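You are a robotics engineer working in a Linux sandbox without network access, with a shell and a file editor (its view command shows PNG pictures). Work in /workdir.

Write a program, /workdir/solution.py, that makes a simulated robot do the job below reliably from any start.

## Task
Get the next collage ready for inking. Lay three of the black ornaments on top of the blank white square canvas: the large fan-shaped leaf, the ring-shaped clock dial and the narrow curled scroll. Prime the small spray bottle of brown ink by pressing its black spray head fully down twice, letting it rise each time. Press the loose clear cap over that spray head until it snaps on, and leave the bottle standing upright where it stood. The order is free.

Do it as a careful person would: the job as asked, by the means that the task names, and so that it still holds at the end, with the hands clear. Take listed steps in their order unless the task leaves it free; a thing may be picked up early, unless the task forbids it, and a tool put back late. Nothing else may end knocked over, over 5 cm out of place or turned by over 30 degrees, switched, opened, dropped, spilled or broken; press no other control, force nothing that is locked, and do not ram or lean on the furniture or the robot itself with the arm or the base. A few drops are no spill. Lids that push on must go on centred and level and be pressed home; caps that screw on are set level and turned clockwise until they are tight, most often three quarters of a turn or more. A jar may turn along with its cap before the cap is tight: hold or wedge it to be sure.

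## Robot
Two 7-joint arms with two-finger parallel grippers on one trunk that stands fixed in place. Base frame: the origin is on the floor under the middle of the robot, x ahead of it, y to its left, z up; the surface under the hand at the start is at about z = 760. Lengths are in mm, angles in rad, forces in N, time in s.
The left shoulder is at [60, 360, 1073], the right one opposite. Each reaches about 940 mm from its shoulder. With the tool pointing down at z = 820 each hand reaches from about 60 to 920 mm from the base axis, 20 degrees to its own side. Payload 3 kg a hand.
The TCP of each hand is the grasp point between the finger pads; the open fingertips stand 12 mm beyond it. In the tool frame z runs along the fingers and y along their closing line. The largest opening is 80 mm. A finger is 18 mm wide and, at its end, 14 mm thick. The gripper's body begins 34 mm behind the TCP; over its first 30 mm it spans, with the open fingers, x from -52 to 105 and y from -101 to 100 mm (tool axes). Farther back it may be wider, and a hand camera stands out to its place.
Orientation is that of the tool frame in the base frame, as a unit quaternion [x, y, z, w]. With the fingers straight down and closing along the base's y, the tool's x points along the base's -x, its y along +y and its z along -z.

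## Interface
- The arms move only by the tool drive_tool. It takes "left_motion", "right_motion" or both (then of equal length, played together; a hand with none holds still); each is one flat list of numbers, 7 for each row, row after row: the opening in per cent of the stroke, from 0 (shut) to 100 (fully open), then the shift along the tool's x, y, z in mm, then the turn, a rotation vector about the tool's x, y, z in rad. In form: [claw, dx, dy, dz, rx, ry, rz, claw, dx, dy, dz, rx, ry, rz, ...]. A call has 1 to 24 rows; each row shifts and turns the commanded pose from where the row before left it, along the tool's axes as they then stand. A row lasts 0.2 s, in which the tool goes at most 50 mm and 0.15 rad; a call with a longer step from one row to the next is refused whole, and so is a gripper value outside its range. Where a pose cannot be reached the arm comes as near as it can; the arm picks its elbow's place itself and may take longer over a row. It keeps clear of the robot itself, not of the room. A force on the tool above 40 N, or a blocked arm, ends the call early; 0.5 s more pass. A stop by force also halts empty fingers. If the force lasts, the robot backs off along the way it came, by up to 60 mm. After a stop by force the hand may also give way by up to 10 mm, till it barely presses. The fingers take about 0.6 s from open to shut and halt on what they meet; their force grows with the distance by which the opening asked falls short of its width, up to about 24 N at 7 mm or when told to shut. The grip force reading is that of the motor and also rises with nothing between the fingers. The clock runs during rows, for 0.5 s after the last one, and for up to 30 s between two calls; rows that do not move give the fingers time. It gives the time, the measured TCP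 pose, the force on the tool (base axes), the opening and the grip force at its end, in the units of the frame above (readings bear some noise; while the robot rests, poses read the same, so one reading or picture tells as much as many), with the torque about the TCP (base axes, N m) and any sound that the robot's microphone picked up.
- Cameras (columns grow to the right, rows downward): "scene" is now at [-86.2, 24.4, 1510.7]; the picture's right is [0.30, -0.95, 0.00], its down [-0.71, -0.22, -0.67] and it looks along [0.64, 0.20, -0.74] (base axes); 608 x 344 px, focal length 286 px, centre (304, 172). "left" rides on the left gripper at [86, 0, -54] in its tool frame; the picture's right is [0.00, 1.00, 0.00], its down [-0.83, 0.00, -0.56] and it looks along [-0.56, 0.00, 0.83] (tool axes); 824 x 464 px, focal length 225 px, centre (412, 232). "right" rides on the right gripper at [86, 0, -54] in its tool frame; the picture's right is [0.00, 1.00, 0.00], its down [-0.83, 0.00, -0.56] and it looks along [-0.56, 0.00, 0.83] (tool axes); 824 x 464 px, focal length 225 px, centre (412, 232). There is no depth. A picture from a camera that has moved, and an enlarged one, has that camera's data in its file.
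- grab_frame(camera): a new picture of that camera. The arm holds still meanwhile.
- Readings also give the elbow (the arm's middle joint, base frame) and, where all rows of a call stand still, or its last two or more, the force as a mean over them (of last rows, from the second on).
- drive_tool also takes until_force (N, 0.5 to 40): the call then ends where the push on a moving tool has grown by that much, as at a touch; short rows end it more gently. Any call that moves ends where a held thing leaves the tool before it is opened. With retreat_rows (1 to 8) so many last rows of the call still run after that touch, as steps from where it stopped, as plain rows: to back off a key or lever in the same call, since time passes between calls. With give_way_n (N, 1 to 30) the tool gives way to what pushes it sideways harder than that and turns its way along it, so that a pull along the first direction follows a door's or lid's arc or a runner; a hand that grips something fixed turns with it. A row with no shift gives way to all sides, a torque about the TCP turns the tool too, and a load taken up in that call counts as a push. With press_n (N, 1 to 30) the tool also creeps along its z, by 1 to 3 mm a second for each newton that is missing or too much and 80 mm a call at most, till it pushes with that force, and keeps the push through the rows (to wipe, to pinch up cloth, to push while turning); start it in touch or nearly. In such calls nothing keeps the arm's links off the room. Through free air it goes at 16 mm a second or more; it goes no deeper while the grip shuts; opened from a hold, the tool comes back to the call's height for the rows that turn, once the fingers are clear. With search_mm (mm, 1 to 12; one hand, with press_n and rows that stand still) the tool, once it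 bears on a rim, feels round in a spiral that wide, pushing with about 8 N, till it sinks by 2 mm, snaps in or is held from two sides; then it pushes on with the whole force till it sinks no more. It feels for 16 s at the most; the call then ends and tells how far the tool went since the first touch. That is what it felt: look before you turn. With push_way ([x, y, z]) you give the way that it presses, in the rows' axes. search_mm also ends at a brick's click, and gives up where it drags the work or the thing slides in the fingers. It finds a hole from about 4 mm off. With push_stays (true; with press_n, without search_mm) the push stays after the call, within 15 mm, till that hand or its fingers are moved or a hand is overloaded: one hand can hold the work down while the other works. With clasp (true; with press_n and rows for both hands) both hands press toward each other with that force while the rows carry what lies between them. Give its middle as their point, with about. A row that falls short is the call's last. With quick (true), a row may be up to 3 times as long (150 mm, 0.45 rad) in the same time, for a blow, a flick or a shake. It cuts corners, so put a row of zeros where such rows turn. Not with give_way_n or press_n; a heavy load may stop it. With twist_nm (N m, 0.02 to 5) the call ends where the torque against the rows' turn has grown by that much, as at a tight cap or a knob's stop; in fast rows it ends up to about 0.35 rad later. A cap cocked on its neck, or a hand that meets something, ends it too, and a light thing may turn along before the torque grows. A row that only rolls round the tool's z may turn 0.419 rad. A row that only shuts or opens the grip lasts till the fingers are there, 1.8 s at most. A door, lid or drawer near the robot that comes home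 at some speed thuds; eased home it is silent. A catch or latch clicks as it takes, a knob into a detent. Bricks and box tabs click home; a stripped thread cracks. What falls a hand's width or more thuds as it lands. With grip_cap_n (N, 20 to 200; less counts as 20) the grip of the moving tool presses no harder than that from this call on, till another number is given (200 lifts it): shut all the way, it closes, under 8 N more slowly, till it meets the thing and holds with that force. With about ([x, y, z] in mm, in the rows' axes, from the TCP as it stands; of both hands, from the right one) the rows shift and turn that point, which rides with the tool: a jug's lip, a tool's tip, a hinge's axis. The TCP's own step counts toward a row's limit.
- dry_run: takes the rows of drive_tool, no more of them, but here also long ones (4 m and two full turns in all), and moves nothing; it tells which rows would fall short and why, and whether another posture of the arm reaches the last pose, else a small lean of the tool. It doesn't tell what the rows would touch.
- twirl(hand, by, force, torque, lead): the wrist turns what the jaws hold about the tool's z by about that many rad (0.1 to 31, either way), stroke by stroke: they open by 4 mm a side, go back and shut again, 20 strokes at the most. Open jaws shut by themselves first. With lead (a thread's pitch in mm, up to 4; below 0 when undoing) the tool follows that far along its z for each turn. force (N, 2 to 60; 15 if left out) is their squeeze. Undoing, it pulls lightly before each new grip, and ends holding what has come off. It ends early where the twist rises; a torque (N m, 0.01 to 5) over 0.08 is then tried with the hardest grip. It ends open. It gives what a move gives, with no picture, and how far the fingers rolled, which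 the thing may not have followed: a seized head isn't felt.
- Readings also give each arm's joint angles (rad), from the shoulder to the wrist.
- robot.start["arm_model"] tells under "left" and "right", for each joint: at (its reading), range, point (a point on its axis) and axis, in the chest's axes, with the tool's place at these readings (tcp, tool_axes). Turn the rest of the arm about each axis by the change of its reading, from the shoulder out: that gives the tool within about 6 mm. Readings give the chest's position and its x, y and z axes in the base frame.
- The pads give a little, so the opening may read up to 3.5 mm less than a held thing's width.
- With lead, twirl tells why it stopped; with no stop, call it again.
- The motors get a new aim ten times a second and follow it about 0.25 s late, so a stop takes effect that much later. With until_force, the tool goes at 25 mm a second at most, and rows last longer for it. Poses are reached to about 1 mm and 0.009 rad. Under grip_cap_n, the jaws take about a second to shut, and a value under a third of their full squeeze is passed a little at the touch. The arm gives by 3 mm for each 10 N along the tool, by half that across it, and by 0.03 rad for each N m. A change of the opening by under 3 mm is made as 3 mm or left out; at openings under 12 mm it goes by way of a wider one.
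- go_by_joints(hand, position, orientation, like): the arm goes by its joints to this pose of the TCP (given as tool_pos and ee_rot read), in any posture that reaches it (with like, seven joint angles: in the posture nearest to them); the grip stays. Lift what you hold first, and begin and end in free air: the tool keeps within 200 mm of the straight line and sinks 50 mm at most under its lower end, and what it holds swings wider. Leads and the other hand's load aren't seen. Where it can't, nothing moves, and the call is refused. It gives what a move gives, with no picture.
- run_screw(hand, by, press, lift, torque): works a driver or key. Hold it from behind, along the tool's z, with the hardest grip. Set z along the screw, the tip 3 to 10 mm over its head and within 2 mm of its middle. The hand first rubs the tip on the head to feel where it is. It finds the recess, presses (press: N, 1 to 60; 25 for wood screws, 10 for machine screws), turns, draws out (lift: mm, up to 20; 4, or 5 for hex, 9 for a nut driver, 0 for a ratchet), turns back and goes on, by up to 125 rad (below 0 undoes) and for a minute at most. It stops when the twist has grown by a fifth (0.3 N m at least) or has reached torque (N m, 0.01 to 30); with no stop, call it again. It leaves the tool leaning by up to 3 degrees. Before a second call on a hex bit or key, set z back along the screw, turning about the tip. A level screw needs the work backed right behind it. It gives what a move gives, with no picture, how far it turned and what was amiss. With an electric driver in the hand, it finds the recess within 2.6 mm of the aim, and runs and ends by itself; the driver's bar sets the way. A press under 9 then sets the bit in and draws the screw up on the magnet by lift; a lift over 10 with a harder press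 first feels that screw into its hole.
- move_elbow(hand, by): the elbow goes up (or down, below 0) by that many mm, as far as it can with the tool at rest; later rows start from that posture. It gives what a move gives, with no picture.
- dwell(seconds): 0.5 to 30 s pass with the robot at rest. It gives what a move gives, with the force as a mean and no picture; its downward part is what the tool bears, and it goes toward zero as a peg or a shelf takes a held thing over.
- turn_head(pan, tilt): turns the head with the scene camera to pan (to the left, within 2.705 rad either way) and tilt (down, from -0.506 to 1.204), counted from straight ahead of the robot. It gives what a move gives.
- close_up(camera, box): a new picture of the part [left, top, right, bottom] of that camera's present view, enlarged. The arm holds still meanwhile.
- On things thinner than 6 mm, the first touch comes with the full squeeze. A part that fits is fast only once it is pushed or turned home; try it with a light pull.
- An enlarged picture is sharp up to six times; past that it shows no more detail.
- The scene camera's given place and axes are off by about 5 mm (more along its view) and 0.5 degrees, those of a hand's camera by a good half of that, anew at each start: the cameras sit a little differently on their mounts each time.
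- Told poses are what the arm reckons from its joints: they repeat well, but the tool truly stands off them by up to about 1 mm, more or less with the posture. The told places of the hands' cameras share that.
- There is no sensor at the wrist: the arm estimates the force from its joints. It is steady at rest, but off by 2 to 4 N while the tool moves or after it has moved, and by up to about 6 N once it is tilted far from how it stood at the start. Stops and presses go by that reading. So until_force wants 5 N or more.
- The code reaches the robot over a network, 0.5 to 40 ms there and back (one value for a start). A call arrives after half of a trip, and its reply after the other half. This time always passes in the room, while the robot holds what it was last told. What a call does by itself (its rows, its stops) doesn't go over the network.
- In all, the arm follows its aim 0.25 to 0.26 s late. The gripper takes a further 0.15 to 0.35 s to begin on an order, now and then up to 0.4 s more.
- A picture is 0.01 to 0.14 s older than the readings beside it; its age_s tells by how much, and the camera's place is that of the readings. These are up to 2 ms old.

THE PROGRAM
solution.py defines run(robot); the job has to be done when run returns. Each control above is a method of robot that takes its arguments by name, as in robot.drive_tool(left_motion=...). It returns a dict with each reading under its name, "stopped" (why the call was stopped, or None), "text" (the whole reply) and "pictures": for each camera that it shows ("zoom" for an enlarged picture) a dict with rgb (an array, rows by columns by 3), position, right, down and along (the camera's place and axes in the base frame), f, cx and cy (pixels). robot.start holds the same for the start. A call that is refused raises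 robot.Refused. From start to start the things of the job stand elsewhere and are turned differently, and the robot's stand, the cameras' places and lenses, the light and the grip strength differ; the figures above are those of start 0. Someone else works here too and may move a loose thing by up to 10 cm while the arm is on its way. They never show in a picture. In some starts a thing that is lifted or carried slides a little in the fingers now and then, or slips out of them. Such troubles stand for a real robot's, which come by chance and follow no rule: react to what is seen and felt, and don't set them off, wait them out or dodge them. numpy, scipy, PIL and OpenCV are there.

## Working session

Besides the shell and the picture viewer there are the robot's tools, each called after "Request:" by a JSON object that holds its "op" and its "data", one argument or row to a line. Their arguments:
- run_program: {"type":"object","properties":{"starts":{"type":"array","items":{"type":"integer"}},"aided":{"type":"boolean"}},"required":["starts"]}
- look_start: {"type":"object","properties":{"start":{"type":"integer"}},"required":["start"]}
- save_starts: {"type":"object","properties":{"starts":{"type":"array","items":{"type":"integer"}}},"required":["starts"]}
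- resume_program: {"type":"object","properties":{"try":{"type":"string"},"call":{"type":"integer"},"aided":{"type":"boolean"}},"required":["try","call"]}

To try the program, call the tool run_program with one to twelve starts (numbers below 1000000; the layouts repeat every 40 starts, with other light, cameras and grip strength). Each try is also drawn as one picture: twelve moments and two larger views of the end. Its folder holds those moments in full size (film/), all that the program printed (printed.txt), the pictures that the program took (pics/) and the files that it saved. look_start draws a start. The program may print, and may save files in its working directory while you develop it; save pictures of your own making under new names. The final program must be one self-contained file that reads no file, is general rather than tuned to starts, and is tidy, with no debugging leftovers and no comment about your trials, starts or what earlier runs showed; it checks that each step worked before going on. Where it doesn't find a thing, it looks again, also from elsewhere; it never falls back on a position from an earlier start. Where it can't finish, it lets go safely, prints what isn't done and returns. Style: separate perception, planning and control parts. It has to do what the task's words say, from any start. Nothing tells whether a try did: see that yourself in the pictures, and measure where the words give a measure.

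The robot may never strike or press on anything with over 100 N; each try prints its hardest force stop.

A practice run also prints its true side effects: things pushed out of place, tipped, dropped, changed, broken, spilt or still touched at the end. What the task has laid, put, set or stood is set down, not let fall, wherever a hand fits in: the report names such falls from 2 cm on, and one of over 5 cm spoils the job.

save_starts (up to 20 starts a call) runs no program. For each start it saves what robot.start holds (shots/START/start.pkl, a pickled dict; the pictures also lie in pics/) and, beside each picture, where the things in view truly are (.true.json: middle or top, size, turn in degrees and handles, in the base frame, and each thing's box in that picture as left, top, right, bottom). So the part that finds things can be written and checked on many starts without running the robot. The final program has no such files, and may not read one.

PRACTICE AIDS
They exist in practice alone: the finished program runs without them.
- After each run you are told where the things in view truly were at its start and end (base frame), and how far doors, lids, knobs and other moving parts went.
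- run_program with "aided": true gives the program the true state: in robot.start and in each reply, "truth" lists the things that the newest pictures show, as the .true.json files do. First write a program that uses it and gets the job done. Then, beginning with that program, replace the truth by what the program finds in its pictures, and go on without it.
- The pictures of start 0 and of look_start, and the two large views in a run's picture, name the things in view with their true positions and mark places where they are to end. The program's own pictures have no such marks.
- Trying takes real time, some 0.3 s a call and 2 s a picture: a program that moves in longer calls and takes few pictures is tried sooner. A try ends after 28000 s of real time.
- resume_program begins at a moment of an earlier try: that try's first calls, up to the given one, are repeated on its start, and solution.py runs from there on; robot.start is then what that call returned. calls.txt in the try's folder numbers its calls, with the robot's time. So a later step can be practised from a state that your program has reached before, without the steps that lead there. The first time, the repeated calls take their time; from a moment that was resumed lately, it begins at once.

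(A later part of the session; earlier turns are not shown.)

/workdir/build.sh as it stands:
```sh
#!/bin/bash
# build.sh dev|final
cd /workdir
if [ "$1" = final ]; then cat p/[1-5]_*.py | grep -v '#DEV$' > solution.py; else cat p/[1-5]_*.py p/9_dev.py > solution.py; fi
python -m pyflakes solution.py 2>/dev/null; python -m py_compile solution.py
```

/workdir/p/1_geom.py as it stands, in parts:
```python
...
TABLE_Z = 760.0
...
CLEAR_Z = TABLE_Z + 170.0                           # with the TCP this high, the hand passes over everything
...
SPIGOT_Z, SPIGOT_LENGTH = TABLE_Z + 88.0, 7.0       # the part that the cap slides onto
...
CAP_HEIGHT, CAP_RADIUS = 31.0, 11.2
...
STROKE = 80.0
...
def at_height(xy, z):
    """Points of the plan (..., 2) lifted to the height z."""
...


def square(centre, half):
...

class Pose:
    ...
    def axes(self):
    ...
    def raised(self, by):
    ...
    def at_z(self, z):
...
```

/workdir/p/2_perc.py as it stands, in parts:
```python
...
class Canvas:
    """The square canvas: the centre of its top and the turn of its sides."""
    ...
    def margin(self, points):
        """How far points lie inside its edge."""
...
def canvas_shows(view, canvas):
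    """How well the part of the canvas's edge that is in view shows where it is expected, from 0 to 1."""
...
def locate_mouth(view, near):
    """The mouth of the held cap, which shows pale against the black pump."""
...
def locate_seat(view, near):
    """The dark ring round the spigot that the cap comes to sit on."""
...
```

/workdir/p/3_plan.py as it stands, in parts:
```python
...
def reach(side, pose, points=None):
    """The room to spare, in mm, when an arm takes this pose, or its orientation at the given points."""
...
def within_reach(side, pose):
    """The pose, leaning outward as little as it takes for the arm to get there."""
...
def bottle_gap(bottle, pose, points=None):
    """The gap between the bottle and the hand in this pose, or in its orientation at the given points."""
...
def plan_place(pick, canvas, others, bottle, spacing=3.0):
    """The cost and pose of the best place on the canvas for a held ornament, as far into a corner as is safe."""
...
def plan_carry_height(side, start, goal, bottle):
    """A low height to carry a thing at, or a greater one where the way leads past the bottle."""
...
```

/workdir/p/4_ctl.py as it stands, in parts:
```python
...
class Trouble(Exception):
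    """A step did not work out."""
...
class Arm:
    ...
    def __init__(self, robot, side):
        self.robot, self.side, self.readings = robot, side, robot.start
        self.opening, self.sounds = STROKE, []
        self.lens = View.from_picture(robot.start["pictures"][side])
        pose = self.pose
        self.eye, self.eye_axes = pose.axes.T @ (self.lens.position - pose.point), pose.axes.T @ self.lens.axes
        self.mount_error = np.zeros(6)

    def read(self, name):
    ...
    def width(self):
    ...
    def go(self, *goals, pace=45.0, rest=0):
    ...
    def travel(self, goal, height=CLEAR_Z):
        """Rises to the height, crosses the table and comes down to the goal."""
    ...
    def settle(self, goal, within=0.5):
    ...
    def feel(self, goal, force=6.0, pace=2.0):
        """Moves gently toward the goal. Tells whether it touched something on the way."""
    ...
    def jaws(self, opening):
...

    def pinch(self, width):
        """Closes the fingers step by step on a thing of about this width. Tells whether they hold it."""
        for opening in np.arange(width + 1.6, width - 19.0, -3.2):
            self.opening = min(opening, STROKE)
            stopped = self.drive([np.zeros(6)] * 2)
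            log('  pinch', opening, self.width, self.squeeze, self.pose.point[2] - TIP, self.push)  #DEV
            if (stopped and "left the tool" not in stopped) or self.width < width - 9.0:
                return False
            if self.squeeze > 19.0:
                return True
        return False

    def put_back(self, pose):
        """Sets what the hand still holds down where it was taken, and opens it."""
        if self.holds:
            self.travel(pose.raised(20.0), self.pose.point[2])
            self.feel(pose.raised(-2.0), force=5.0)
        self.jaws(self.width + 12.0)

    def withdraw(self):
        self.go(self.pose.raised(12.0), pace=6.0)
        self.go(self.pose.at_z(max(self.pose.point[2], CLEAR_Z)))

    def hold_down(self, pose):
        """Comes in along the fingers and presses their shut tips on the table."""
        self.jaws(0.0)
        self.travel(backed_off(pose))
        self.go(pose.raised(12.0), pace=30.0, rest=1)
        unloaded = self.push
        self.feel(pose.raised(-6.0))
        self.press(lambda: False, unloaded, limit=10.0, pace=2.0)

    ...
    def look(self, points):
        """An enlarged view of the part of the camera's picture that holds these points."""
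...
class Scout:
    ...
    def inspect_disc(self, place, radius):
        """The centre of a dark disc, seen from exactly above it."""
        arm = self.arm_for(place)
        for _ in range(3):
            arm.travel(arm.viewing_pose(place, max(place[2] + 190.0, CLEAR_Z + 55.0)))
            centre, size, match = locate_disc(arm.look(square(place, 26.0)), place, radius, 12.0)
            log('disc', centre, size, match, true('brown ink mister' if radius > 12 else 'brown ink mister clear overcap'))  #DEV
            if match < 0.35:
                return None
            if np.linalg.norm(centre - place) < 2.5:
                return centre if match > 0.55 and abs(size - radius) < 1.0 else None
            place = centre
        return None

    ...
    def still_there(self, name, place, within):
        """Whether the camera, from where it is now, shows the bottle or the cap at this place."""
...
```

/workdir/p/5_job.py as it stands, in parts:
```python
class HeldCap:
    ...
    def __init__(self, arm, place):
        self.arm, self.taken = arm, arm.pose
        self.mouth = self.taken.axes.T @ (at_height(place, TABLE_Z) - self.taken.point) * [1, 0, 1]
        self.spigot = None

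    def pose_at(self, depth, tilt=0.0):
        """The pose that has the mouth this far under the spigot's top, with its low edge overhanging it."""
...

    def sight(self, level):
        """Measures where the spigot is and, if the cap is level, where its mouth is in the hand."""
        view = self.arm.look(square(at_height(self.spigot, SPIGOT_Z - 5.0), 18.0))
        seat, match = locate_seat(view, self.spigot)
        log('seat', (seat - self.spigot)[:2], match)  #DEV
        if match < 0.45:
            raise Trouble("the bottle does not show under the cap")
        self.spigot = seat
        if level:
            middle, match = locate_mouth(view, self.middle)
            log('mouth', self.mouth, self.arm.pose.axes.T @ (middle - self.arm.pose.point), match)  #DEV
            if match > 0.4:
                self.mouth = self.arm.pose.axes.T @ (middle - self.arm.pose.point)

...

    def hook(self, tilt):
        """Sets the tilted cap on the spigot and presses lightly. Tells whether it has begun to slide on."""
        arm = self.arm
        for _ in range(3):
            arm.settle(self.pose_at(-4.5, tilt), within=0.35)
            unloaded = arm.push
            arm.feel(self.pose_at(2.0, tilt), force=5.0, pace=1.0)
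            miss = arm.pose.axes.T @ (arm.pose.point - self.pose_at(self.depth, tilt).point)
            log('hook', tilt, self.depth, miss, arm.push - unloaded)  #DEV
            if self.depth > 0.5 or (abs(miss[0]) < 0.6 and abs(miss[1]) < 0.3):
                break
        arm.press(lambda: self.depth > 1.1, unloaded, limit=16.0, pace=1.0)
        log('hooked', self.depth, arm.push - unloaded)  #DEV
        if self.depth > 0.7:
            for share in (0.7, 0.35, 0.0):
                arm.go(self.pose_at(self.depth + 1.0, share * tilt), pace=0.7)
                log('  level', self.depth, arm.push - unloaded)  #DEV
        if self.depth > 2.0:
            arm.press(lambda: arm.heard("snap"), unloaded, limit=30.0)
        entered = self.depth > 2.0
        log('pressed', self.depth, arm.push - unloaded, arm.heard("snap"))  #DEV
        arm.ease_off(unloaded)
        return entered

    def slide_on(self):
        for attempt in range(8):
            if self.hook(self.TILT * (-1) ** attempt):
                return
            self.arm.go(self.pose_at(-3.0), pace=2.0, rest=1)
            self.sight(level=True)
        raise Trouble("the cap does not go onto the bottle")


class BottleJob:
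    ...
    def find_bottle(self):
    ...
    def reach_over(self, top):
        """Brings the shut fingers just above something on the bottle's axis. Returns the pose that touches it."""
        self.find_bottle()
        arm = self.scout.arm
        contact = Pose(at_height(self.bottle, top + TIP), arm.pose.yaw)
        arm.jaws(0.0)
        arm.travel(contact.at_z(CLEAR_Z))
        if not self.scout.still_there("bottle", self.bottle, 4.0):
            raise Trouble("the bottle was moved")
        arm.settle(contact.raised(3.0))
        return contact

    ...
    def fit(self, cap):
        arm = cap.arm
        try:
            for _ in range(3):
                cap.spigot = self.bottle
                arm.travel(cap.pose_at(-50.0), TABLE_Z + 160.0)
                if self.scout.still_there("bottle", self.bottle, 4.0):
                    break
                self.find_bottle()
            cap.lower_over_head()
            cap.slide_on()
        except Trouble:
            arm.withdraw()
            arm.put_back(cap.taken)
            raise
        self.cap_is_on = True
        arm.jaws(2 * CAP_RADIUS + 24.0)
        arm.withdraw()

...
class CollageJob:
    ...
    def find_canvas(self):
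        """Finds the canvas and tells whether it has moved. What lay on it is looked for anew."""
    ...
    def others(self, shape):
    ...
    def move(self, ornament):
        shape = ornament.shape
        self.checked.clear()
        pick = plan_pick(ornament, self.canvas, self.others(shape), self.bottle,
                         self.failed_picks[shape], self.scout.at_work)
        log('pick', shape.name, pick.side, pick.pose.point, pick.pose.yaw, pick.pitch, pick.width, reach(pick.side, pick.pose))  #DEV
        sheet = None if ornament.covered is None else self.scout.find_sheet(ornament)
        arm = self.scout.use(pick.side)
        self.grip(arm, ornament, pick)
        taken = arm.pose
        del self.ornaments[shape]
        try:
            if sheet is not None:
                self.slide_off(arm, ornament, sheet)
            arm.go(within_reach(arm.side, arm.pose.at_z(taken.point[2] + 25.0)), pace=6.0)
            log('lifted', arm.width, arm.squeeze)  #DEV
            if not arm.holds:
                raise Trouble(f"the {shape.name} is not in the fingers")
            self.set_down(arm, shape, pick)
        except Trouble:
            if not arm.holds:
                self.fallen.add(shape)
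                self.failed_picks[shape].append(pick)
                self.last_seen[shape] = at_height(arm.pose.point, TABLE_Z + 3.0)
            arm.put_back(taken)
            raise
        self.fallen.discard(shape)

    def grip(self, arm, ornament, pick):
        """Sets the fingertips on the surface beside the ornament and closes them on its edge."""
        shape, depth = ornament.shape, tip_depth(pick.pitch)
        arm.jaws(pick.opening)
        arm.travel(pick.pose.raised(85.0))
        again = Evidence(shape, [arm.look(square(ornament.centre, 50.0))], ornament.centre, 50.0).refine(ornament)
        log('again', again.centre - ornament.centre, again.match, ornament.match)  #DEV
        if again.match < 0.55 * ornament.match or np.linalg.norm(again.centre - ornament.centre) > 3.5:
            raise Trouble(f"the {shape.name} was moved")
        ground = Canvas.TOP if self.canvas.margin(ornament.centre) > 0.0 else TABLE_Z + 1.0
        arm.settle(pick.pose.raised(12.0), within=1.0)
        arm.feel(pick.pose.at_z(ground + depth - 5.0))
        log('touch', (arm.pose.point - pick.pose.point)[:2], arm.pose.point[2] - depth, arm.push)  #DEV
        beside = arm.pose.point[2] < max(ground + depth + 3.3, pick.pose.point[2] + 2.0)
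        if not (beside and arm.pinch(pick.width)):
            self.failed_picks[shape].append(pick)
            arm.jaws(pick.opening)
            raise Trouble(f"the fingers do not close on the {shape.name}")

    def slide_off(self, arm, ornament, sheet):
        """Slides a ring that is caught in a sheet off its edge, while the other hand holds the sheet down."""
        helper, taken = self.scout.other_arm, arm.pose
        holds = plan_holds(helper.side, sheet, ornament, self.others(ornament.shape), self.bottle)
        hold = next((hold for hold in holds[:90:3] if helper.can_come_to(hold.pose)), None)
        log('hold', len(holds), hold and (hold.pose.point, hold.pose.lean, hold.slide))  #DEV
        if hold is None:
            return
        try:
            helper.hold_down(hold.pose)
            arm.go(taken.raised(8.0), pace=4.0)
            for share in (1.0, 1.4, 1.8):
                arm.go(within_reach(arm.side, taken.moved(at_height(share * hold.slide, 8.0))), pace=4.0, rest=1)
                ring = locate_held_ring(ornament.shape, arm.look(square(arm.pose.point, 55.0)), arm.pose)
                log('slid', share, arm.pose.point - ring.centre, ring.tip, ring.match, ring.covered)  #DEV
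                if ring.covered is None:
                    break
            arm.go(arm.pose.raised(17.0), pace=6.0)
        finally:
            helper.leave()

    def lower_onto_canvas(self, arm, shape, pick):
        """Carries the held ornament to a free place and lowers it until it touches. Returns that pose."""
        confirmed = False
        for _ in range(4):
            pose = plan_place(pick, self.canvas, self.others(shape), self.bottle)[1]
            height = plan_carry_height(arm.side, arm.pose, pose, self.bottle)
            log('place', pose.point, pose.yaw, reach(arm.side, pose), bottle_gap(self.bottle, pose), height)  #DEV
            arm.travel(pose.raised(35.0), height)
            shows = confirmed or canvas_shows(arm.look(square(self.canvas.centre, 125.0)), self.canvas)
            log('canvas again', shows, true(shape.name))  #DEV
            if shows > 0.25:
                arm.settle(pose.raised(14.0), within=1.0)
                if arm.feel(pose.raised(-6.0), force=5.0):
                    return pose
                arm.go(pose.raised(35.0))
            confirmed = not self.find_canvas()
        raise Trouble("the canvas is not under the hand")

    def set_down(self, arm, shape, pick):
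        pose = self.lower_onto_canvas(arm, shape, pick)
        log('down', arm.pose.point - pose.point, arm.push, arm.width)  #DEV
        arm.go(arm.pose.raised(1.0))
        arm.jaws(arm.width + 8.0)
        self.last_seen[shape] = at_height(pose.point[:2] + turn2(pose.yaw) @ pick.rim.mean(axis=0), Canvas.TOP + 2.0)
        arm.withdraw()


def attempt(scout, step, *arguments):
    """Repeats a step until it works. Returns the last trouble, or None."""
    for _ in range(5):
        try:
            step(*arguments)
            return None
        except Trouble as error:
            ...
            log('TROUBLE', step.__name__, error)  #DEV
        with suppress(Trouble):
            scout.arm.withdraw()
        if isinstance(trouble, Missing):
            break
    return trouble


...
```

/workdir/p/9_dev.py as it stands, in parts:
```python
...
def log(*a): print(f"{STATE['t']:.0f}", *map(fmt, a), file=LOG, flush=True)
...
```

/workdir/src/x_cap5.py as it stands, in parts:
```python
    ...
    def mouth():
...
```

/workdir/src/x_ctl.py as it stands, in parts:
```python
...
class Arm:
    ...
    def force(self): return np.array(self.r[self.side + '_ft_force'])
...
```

View /workdir/v/a.png

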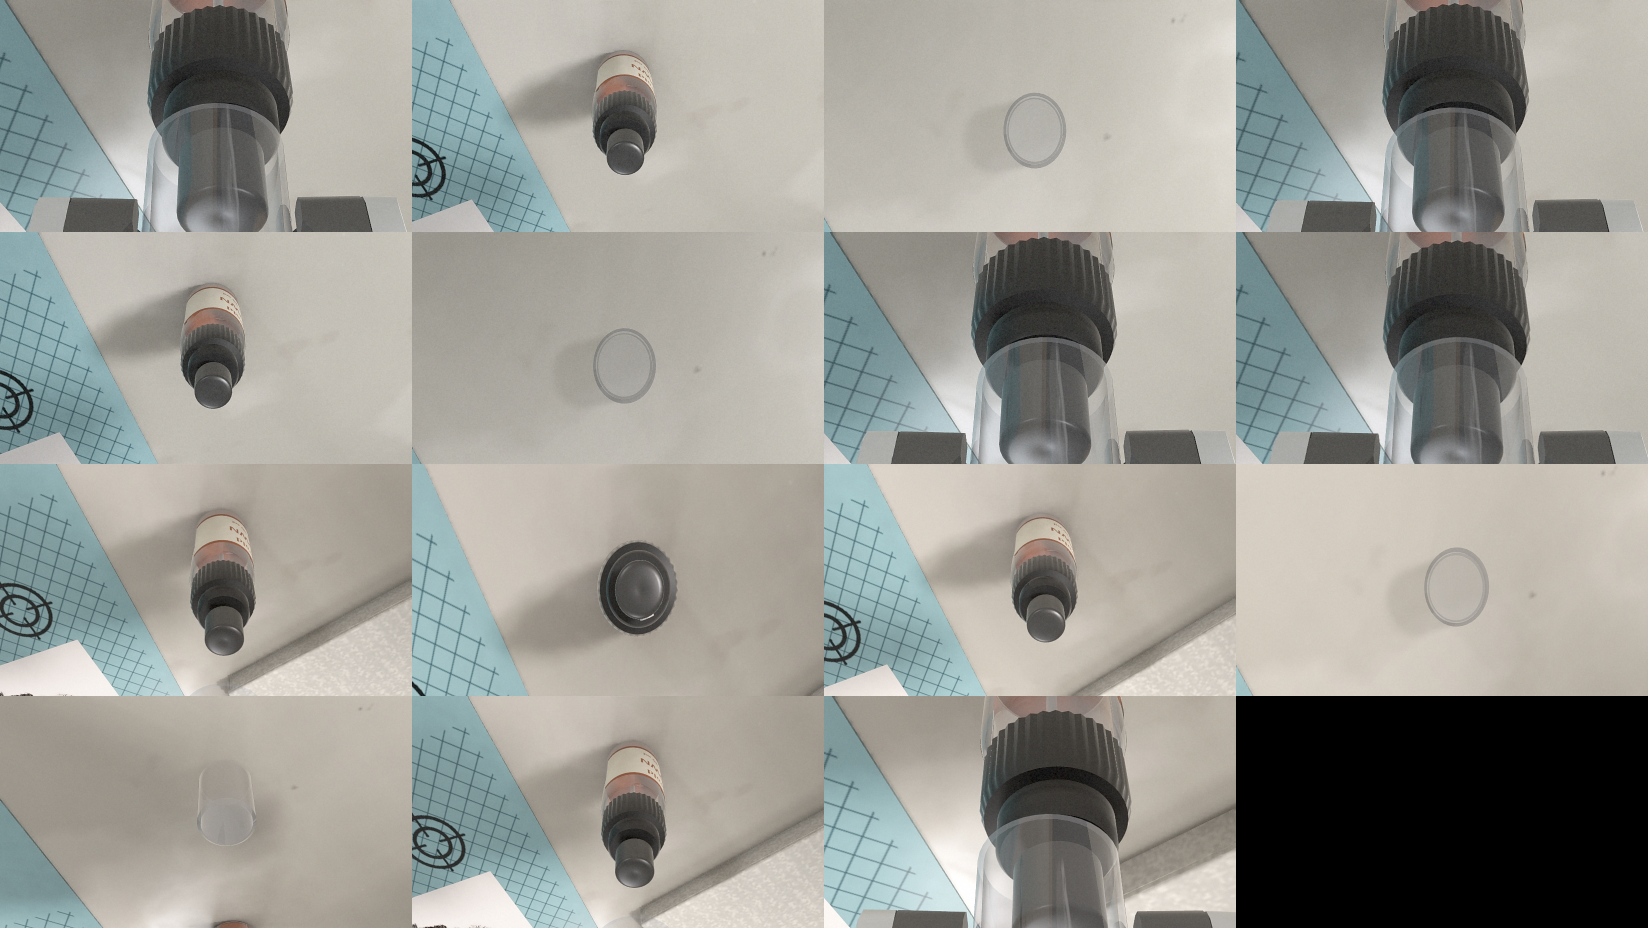

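```bash
cd /workdir && python - <<'E'
s=open('p/4_ctl.py').read()
i=s.index("    def put_back(self"); j=s.index("    def withdraw(")
s=s[:i]+s[j:]
s=s.replace('''    def hold_down(self''','''    def recover(self):
        """Gets clear after a trouble. What the hand still holds is set down where it was taken."""
        for _ in range(4):
            with suppress(Trouble):
                self.withdraw()
                if self.holds:
                    self.travel(self.taken.raised(20.0))
                    self.feel(self.taken.raised(1.5), force=5.0)
                    self.jaws(self.width + 12.0)
                    self.withdraw()
                return

    def hold_down(self''')
s=s.replace("        self.opening, self.sounds = STROKE, []\n","        self.opening, self.sounds, self.taken = STROKE, [], None\n")
s=s.replace('''        """Closes the fingers step by step on a thing of about this width. Tells whether they hold it."""
''','''        """Closes the fingers step by step on a thing of about this width. Tells whether they hold it."""
        self.taken = self.pose
''')
s=s.replace('''    def pinch(self''','''    def shut_on(self, width):
        """Shuts the fingers with all their force. Tells whether they hold a thing of about this width."""
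        self.taken = self.pose
        self.jaws(0.0)
        return abs(self.width - width) < 4.5

    def pinch(self''')
s=s.replace('''        self.go(self.pose.raised(12.0), pace=6.0)
        self.go(self.pose.at_z(max(self.pose.point[2], CLEAR_Z)))''','''        self.go(self.pose.raised(12.0), pace=6.0)
        self.go(within_reach(self.side, self.pose.at_z(max(self.pose.point[2], CLEAR_Z))))''')
open('p/4_ctl.py','w').write(s)

s=open('p/5_job.py').read()
s=s.replace("        self.arm, self.taken = arm, arm.pose\n","        self.arm, self.taken = arm, arm.taken\n")
i=s.index("    def sight(self"); j=s.index("    def hook(self")
s=s[:i]+'''    def sight(self):
        """Measures where the spigot is, and where the mouth of the level cap is in the hand."""
        arm = self.arm
        view = arm.look(square(at_height(self.spigot, SPIGOT_Z - 5.0), 20.0))
        seat, match = locate_seat(view, self.spigot)
        log('seat', (seat - self.spigot)[:2], match)  #DEV
        if match > 0.25:
            self.spigot = seat
        middle, match = locate_mouth(view, self.middle)
        log('mouth', self.mouth, arm.pose.axes.T @ (middle - arm.pose.point), match)  #DEV
        if match > 0.4:
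            self.mouth = arm.pose.axes.T @ (middle - arm.pose.point)

    def pass_over_head(self):
        arm = self.arm
        for _ in range(3):
            arm.settle(self.pose_at(-24.0), within=0.7)
            if not arm.feel(self.pose_at(-10.0)):
                return
            log('head touch', self.depth, arm.push)  #DEV
            arm.go(arm.pose.raised(2.0), rest=1)
            self.sight()
        raise Trouble("the cap does not pass over the spray head")

    def find_spigot(self):
        """Finds the spigot's top by touch."""
        if not self.arm.feel(self.pose_at(8.0), force=5.0, pace=1.5):
            raise Trouble("the cap does not meet the bottle")
        log('level touch', self.depth, self.arm.push)  #DEV
        self.mouth[2] -= self.depth

'''+s[j:]
s=s.replace('''        for attempt in range(8):
            if self.hook(self.TILT * (-1) ** attempt):
                return
            self.arm.go(self.pose_at(-3.0), pace=2.0, rest=1)
            self.sight(level=True)
        raise''','''        self.pass_over_head()
        self.find_spigot()
        for count in range(8):
            self.arm.go(self.pose_at(-3.0), pace=2.0, rest=1)
            self.sight()
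            if self.hook(self.TILT * (-1) ** count):
                return
        raise''')
s=s.replace('''        arm.jaws(0.0)
        if abs(arm.width - 2 * CAP_RADIUS) > 4.5:
''','''        if not arm.shut_on(2 * CAP_RADIUS):
''')
i=s.index("        try:\n            for _ in range(3):\n                cap.spigot"); j=s.index("        self.cap_is_on = True")
s=s[:i]+'''        for _ in range(3):
            cap.spigot = self.bottle
            arm.travel(cap.pose_at(-50.0), TABLE_Z + 160.0)
            if self.scout.still_there("bottle", self.bottle, 4.0):
                break
            self.find_bottle()
        cap.slide_on()
'''+s[j:]
s=s.replace('''                self.last_seen[shape] = at_height(arm.pose.point, TABLE_Z + 3.0)
            arm.put_back(taken)
''','''                self.last_seen[shape] = at_height(arm.pose.point, TABLE_Z + 3.0)
''')
s=s.replace('''        taken = arm.pose
        del self.ornaments[shape]''','''        del self.ornaments[shape]''')
s=s.replace("arm.pose.at_z(taken.point[2] + 25.0)","arm.pose.at_z(arm.taken.point[2] + 25.0)")
s=s.replace('''        ground = Canvas.TOP if self.canvas.margin(ornament.centre) > 0.0 else TABLE_Z + 1.0
        arm.settle(pick.pose.raised(12.0), within=1.0)
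        arm.feel(pick.pose.at_z(ground + depth - 5.0))
''','''        on_canvas = self.canvas.margin(ornament.centre) > 0.0
        ground = Canvas.TOP if on_canvas else TABLE_Z + 1.0
        arm.settle(pick.pose.raised(12.0), within=1.0)
        arm.feel(pick.pose.at_z(ground + depth + (0.6 if on_canvas else -5.0)))
''')
i=s.index("    def lower_onto_canvas("); j=s.index("        self.last_seen[shape] = at_height(pose.point[:2] + turn2")
s=s[:i]+'''    def carry(self, arm, shape, pick):
        """Brings the held ornament over a free place on the canvas. Returns the pose that lays it there."""
        settled = False
        for _ in range(4):
            pose = plan_place(pick, self.canvas, self.others(shape), self.bottle)[1]
            height = plan_carry_height(arm.side, arm.pose, pose, self.bottle)
            log('place', pose.point, pose.yaw, reach(arm.side, pose), bottle_gap(self.bottle, pose), height)  #DEV
            arm.travel(pose.raised(35.0), height)
            if settled or canvas_shows(arm.look(square(self.canvas.centre, 125.0)), self.canvas) > 0.25:
                return pose
            log('canvas doubted')  #DEV
            settled = not self.find_canvas()
        raise Trouble("the canvas does not stay in one place")

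    def set_down(self, arm, shape, pick):
        """Lets go with the fingertips just short of the canvas, so that they do not press on it."""
        pose = self.carry(arm, shape, pick)
        arm.settle(pose.raised(14.0), within=0.7)
        arm.feel(pose.raised(2.8), force=5.0)
        log('down', arm.pose.point - pose.point, arm.push, arm.width)  #DEV
        arm.jaws(arm.width + 8.0)
'''+s[j:]
s=s.replace('''        with suppress(Trouble):
            scout.arm.withdraw()
''','''        scout.arm.recover()
''')
s=s.replace("helper, taken = self.scout.other_arm, arm.pose","helper, taken = self.scout.other_arm, arm.taken")
open('p/5_job.py','w').write(s)
E
./build.sh dev; sed -i 's/\\| pick \\| hold \\| slid \\| lies\\| touch (\\| pressed/\\| hold \\| slid \\| pressed\\|head touch\\|doubted/' lg.sh; cat lg.sh
```

```text
#!/bin/bash
# lg.sh [grep pattern] [lines] [cols]: logs of the last run call
cd /workdir; n=$(ls -d runs/* | tail -1 | cut -d_ -f1)
for d in ${n}_start*; do echo == $d $(tail -1 $d/log.txt | cut -c1-40) $(cat $d/printed.txt | tail -3); grep "${1:-TROUBLE\|!!.*reach\|!!.*left the\|!!.*thud\|!!.*limit\| hold \| slid \| pressed\|head touch\|doubted}" $d/log.txt | cut -c1-${3:-130} | head -${2:-40}; done
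```

Request:
{"op": "run_program", "data": {
  "starts": [0,3,5,6,7,8],
  "aided": true
}}

```text
start 0: the program ran to its end; ended at 390 s after 258 calls; force stops 0; side effects: none; picture: runs/032_start0/film.png
truly, at the start (base frame, mm): acanthus leaf ornament middle [682.0, 122.0, 764.0], turned -90.0 degrees; blank canvas middle [340.0, 386.0, 768.0], turned -145.0 degrees; clock dial ornament middle [747.0, 158.0, 763.0], turned -19.0 degrees; scroll ornament middle [700.0, 42.0, 763.0], turned -90.0 degrees; brown ink mister spray head middle [420.0, -70.0, 859.0], slid to -0.0 (shut 0.0, open 5.0); brown ink mister pump collar middle [420.0, -70.0, 806.0], turned -90.0 degrees; teal ink mister spray head middle [580.0, -380.0, 859.0], slid to -0.0 (shut 0.0, open 5.0); teal ink mister clear overcap middle [580.0, -380.0, 856.0], turned -90.0 degrees; teal ink mister pump collar middle [580.0, -380.0, 806.0], turned -90.0 degrees; teal ink mister middle [580.0, -380.0, 797.0], turned -90.0 degrees; filigree diamond ornament middle [650.0, -210.0, 762.0], turned -90.0 degrees; keyhole ornament middle [650.0, -150.0, 763.0], turned -90.0 degrees; paper violet middle [558.0, 342.0, 789.0], turned -90.0 degrees; paper violet middle [616.0, 328.0, 789.0], turned -90.0 degrees; paper violet middle [593.0, 371.0, 789.0], turned -90.0 degrees; gold wax tin lid middle [826.0, -234.0, 778.0], turned -90.0 degrees
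truly, at the end (base frame, mm): acanthus leaf ornament middle [354.0, 429.0, 779.0], turned -120.0 degrees; blank canvas middle [340.0, 386.0, 768.0], turned -145.0 degrees; clock dial ornament middle [389.0, 372.0, 778.0], turned -21.0 degrees; scroll ornament middle [345.0, 329.0, 779.0], turned -8.0 degrees; brown ink mister spray head middle [419.0, -72.0, 859.0], slid to -0.0 (shut 0.0, open 5.0); brown ink mister pump collar middle [419.0, -72.0, 806.0], turned -90.0 degrees
truly, parts that move: brown ink mister spray head slides from 0 (shut) to 5 (open) mm: -0 at the start, -0 to 5 on the way, -0 at the end; teal ink mister spray head slides from 0 (shut) to 5 (open) mm: -0 at the start, -0 to -0 on the way, -0 at the end; water mister spray head slides from 0 (shut) to 5 (open) mm: -0 at the start, -0 to -0 on the way, -0 at the end

start 3: the program ran to its end; ended at 372 s after 255 calls; force stops 0; side effects: none; picture: runs/032_start3/film.png
truly, at the start (base frame, mm): acanthus leaf ornament middle [682.0, 72.0, 764.0], turned -90.0 degrees; blank canvas middle [402.0, 283.0, 768.0], turned 8.0 degrees; clock dial ornament middle [635.0, -34.0, 763.0], turned -40.0 degrees; scroll ornament middle [700.0, -8.0, 763.0], turned -90.0 degrees; brown ink mister spray head middle [420.0, -120.0, 859.0], slid to -0.0 (shut 0.0, open 5.0); brown ink mister pump collar middle [420.0, -120.0, 806.0], turned -90.0 degrees; paper violet middle [616.0, 278.0, 789.0], turned -90.0 degrees; paper violet middle [558.0, 292.0, 789.0], turned -90.0 degrees; paper violet middle [593.0, 321.0, 789.0], turned -90.0 degrees; paper violet middle [639.0, 326.0, 789.0], turned -90.0 degrees; stout mushroom cut-out middle [709.0, 219.0, 761.0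], turned -90.0 degrees; trinket dish middle [593.0, 321.0, 782.0], turned -90.0 degrees; pressed sisal pad middle [593.0, 321.0, 774.0], turned -90.0 degrees; tall mushroom cut-out middle [734.0, 224.0, 761.0], turned -90.0 degrees; cloud cut-out middle [688.0, 282.0, 760.0], turned -90.0 degrees; paper violet middle [556.0, 348.0, 789.0], turned -90.0 degrees
truly, at the end (base frame, mm): acanthus leaf ornament middle [429.0, 327.0, 779.0], turned -53.0 degrees; blank canvas middle [402.0, 283.0, 768.0], turned 8.0 degrees; clock dial ornament middle [443.0, 250.0, 778.0], turned -46.0 degrees; scroll ornament middle [362.0, 232.0, 779.0], turned -118.0 degrees; brown ink mister pump collar middle [419.0, -122.0, 806.0], turned -90.0 degrees
truly, parts that move: brown ink mister spray head slides from 0 (shut) to 5 (open) mm: -0 at the start, -0 to 5 on the way, -0 at the end; water mister spray head slides from 0 (shut) to 5 (open) mm: -0 at the start, -0 to -0 on the way, -0 at the end; teal ink mister spray head slides from 0 (shut) to 5 (open) mm: -0 at the start, -0 to -0 on the way, -0 at the end

start 5: the program ran to its end; ended at 399 s after 258 calls; force stops 0; side effects: none; picture: runs/032_start5/film.png
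truly, at the start (base frame, mm): acanthus leaf ornament middle [682.0, 122.0, 764.0], turned -90.0 degrees; blank canvas middle [290.0, 16.0, 768.0], turned -112.0 degrees; clock dial ornament middle [549.0, 58.0, 763.0], turned -10.0 degrees; scroll ornament middle [700.0, 42.0, 763.0], turned -90.0 degrees; brown ink mister pump collar middle [420.0, -70.0, 806.0], turned -90.0 degrees; teal ink mister spray head middle [580.0, -380.0, 859.0], slid to -0.0 (shut 0.0, open 5.0); teal ink mister clear overcap middle [580.0, -380.0, 856.0], turned -90.0 degrees; teal ink mister pump collar middle [580.0, -380.0, 806.0], turned -90.0 degrees; filigree diamond ornament middle [650.0, -210.0, 762.0], turned -90.0 degrees; keyhole ornament middle [650.0, -150.0, 763.0], turned -90.0 degrees; teal ink mister middle [580.0, -380.0, 797.0], turned -90.0 degrees; paper violet middle [558.0, 342.0, 789.0], turned -90.0 degrees; paper violet middle [616.0, 328.0, 789.0], turned -90.0 degrees; paper violet middle [593.0, 371.0, 789.0], turned -90.0 degrees; paper violet middle [556.0, 398.0, 789.0], turned -90.0 degrees; trinket dish middle [593.0, 371.0, 782.0], turned -90.0 degrees
truly, at the end (base frame, mm): acanthus leaf ornament middle [276.0, 62.0, 779.0], turned -90.0 degrees; blank canvas middle [290.0, 16.0, 768.0], turned -112.0 degrees; clock dial ornament middle [337.0, 35.0, 778.0], turned -6.0 degrees; scroll ornament middle [311.0, -46.0, 779.0], turned -67.0 degrees; brown ink mister pump collar middle [420.0, -71.0, 806.0], turned -90.0 degrees
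truly, parts that move: teal ink mister spray head slides from 0 (shut) to 5 (open) mm: -0 at the start, -0 to -0 on the way, -0 at the end; water mister spray head slides from 0 (shut) to 5 (open) mm: -0 at the start, -0 to -0 on the way, -0 at the end; brown ink mister spray head slides from 0 (shut) to 5 (open) mm: -0 at the start, -0 to 5 on the way, -0 at the end

start 6: the program ran to its end; ended at 377 s after 258 calls; force stops 0; side effects: none; picture: runs/032_start6/film.png
truly, at the start (base frame, mm): acanthus leaf ornament middle [682.0, 72.0, 764.0], turned -90.0 degrees; blank canvas middle [364.0, 192.0, 768.0], turned -119.0 degrees; clock dial ornament middle [547.0, -20.0, 763.0], turned -176.0 degrees; scroll ornament middle [700.0, -8.0, 763.0], turned -90.0 degrees; brown ink mister spray head middle [420.0, -120.0, 859.0], slid to -0.0 (shut 0.0, open 5.0); brown ink mister pump collar middle [420.0, -120.0, 806.0], turned -90.0 degrees; brown ink mister clear overcap middle [390.0, -220.0, 775.0], turned -90.0 degrees; teal ink mister spray head middle [580.0, -430.0, 859.0], slid to -0.0 (shut 0.0, open 5.0); teal ink mister clear overcap middle [580.0, -430.0, 856.0], turned -90.0 degrees; brown ink mister middle [420.0, -120.0, 797.0], turned -90.0 degrees; teal ink mister pump collar middle [580.0, -430.0, 806.0], turned -90.0 degrees; paper violet middle [616.0, 278.0, 789.0], turned -90.0 degrees; paper violet middle [558.0, 292.0, 789.0], turned -90.0 degrees; paper violet middle [639.0, 326.0, 789.0], turned -90.0 degrees; paper violet middle [593.0, 321.0, 789.0], turned -90.0 degrees; stout mushroom cut-out middle [709.0, 219.0, 761.0], turned -90.0 degrees
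truly, at the end (base frame, mm): acanthus leaf ornament middle [312.0, 179.0, 779.0], turned -171.0 degrees; blank canvas middle [364.0, 192.0, 768.0], turned -119.0 degrees; clock dial ornament middle [414.0, 206.0, 778.0], turned -175.0 degrees; scroll ornament middle [365.0, 252.0, 779.0], turned -95.0 degrees; brown ink mister pump collar middle [419.0, -121.0, 806.0], turned -91.0 degrees
truly, parts that move: brown ink mister spray head slides from 0 (shut) to 5 (open) mm: -0 at the start, -0 to 5 on the way, -0 at the end; teal ink mister spray head slides from 0 (shut) to 5 (open) mm: -0 at the start, -0 to -0 on the way, -0 at the end; water mister spray head slides from 0 (shut) to 5 (open) mm: -0 at the start, -0 to -0 on the way, -0 at the end

start 7: the program ran to its end; ended at 374 s after 254 calls; force stops 0; side effects: none; picture: runs/032_start7/film.png
truly, at the start (base frame, mm): acanthus leaf ornament middle [682.0, 172.0, 764.0], turned -90.0 degrees; blank canvas middle [395.0, 421.0, 768.0], turned 100.0 degrees; clock dial ornament middle [593.0, 250.0, 763.0], turned 62.0 degrees; scroll ornament middle [700.0, 92.0, 763.0], turned -90.0 degrees; brown ink mister spray head middle [420.0, -20.0, 859.0], slid to -0.0 (shut 0.0, open 5.0); brown ink mister pump collar middle [420.0, -20.0, 806.0], turned -90.0 degrees; brown ink mister middle [420.0, -20.0, 797.0], turned -90.0 degrees; brown ink mister clear overcap middle [390.0, -120.0, 775.0], turned -90.0 degrees; keyhole ornament middle [650.0, -100.0, 763.0], turned -90.0 degrees; filigree diamond ornament middle [650.0, -160.0, 762.0], turned -90.0 degrees; paper violet middle [558.0, 392.0, 789.0], turned -90.0 degrees; teal ink mister spray head middle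 [580.0, -330.0, 859.0], slid to -0.0 (shut 0.0, open 5.0); teal ink mister clear overcap middle [580.0, -330.0, 856.0], turned -90.0 degrees; paper violet middle [616.0, 378.0, 789.0], turned -90.0 degrees; paper violet middle [593.0, 421.0, 789.0], turned -90.0 degrees; paper violet middle [556.0, 448.0, 789.0], turned -90.0 degrees
truly, at the end (base frame, mm): acanthus leaf ornament middle [420.0, 466.0, 779.0], turned -58.0 degrees; blank canvas middle [395.0, 421.0, 768.0], turned 100.0 degrees; clock dial ornament middle [437.0, 392.0, 778.0], turned 58.0 degrees; scroll ornament middle [377.0, 369.0, 779.0], turned -38.0 degrees; brown ink mister spray head middle [420.0, -21.0, 859.0], slid to -0.0 (shut 0.0, open 5.0); brown ink mister pump collar middle [420.0, -21.0, 806.0], turned -90.0 degrees
truly, parts that move: brown ink mister spray head slides from 0 (shut) to 5 (open) mm: -0 at the start, -0 to 5 on the way, -0 at the end; teal ink mister spray head slides from 0 (shut) to 5 (open) mm: -0 at the start, -0 to -0 on the way, -0 at the end; water mister spray head slides from 0 (shut) to 5 (open) mm: -0 at the start, -0 to -0 on the way, -0 at the end

start 8: the program ran to its end; ended at 373 s after 252 calls; force stops 0; side effects: none; picture: runs/032_start8/film.png
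truly, at the start (base frame, mm): acanthus leaf ornament middle [682.0, 122.0, 764.0], turned -90.0 degrees; blank canvas middle [345.0, 179.0, 768.0], turned -130.0 degrees; clock dial ornament middle [649.0, 33.0, 763.0], turned 61.0 degrees; scroll ornament middle [700.0, 42.0, 763.0], turned -90.0 degrees; brown ink mister spray head middle [420.0, -70.0, 859.0], slid to -0.0 (shut 0.0, open 5.0); brown ink mister pump collar middle [420.0, -70.0, 806.0], turned -90.0 degrees; teal ink mister spray head middle [580.0, -380.0, 859.0], slid to -0.0 (shut 0.0, open 5.0); teal ink mister clear overcap middle [580.0, -380.0, 856.0], turned -90.0 degrees; teal ink mister pump collar middle [580.0, -380.0, 806.0], turned -90.0 degrees; filigree diamond ornament middle [650.0, -210.0, 762.0], turned -90.0 degrees; keyhole ornament middle [650.0, -150.0, 763.0], turned -90.0 degrees; paper violet middle [558.0, 342.0, 789.0], turned -90.0 degrees; brown ink mister middle [420.0, -70.0, 797.0], turned -90.0 degrees; teal ink mister middle [580.0, -380.0, 797.0], turned -90.0 degrees; brown ink mister clear overcap middle [390.0, -170.0, 775.0], turned -90.0 degrees; paper violet middle [616.0, 328.0, 789.0], turned -90.0 degrees
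truly, at the end (base frame, mm): acanthus leaf ornament middle [347.0, 126.0, 779.0], turned -101.0 degrees; blank canvas middle [345.0, 179.0, 768.0], turned -130.0 degrees; clock dial ornament middle [396.0, 185.0, 778.0], turned 65.0 degrees; scroll ornament middle [356.0, 239.0, 779.0], turned -108.0 degrees; brown ink mister spray head middle [420.0, -69.0, 859.0], slid to -0.0 (shut 0.0, open 5.0); brown ink mister pump collar middle [420.0, -69.0, 806.0], turned -90.0 degrees
truly, parts that move: brown ink mister spray head slides from 0 (shut) to 5 (open) mm: -0 at the start, -0 to 5 on the way, -0 at the end; teal ink mister spray head slides from 0 (shut) to 5 (open) mm: -0 at the start, -0 to -0 on the way, -0 at the end; water mister spray head slides from 0 (shut) to 5 (open) mm: -0 at the start, -0 to -0 on the way, -0 at the end
```

```bash
cd /workdir && ./lg.sh
```

```text
== runs/032_start0 390 end
162 pressed 7.60 16.90 True
350 canvas doubted
== runs/032_start3 372 end
163 pressed 7.70 21.80 True
249    !! left (635 -34.70 778.50) stopped in row 1 (left hand): the held thing left the tool; the commanded pose is now the measu
== runs/032_start5 399 end
163 pressed 7.80 15.80 True
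== runs/032_start6 377 end
161 pressed 7.81 14.00 True
== runs/032_start7 374 end
162 pressed 7.60 18.00 True
249    !! left (592.70 251.70 778.70) stopped in row 1 (left hand): the held thing left the tool; the commanded pose is now the me
== runs/032_start8 373 end
161 pressed 6.80 15.20 True
```

```bash
cd /workdir; ls; wc -l p/*; cat build.sh; cat lg.sh
```

```text
__pycache__
base.py
build.sh
calib.pkl
dev.py
dial_cases.pkl
dv.py
lg.sh
lib.py
mont.py
p
p_bak3
pics
polys.pkl
runs
shots
solution.py
src
start0
t1.py
t2.py
t3.py
t4.py
t5.py
t6.py
t7.py
t8.py
t_gap.py
t_hand.py
t_new.py
t_orn.py
t_plan.py
t_vis.py
tab.py
v
x
xb.sh
xm.sh
zt.py
  179 p/1_geom.py
  472 p/2_perc.py
  252 p/3_plan.py
  372 p/4_ctl.py
  370 p/5_job.py
   34 p/9_dev.py
 1679 total
#!/bin/bash
# build.sh dev|final
cd /workdir
if [ "$1" = final ]; then cat p/[1-5]_*.py | grep -v '#DEV$' > solution.py; else cat p/[1-5]_*.py p/9_dev.py > solution.py; fi
python -m pyflakes solution.py 2>/dev/null; python -m py_compile solution.py
#!/bin/bash
# lg.sh [grep pattern] [lines] [cols]: logs of the last run call
cd /workdir; n=$(ls -d runs/* | tail -1 | cut -d_ -f1)
for d in ${n}_start*; do echo == $d $(tail -1 $d/log.txt | cut -c1-40) $(cat $d/printed.txt | tail -3); grep "${1:-TROUBLE\|!!.*reach\|!!.*left the\|!!.*thud\|!!.*limit\| hold \| slid \| pressed\|head touch\|doubted}" $d/log.txt | cut -c1-${3:-130} | head -${2:-40}; done
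```

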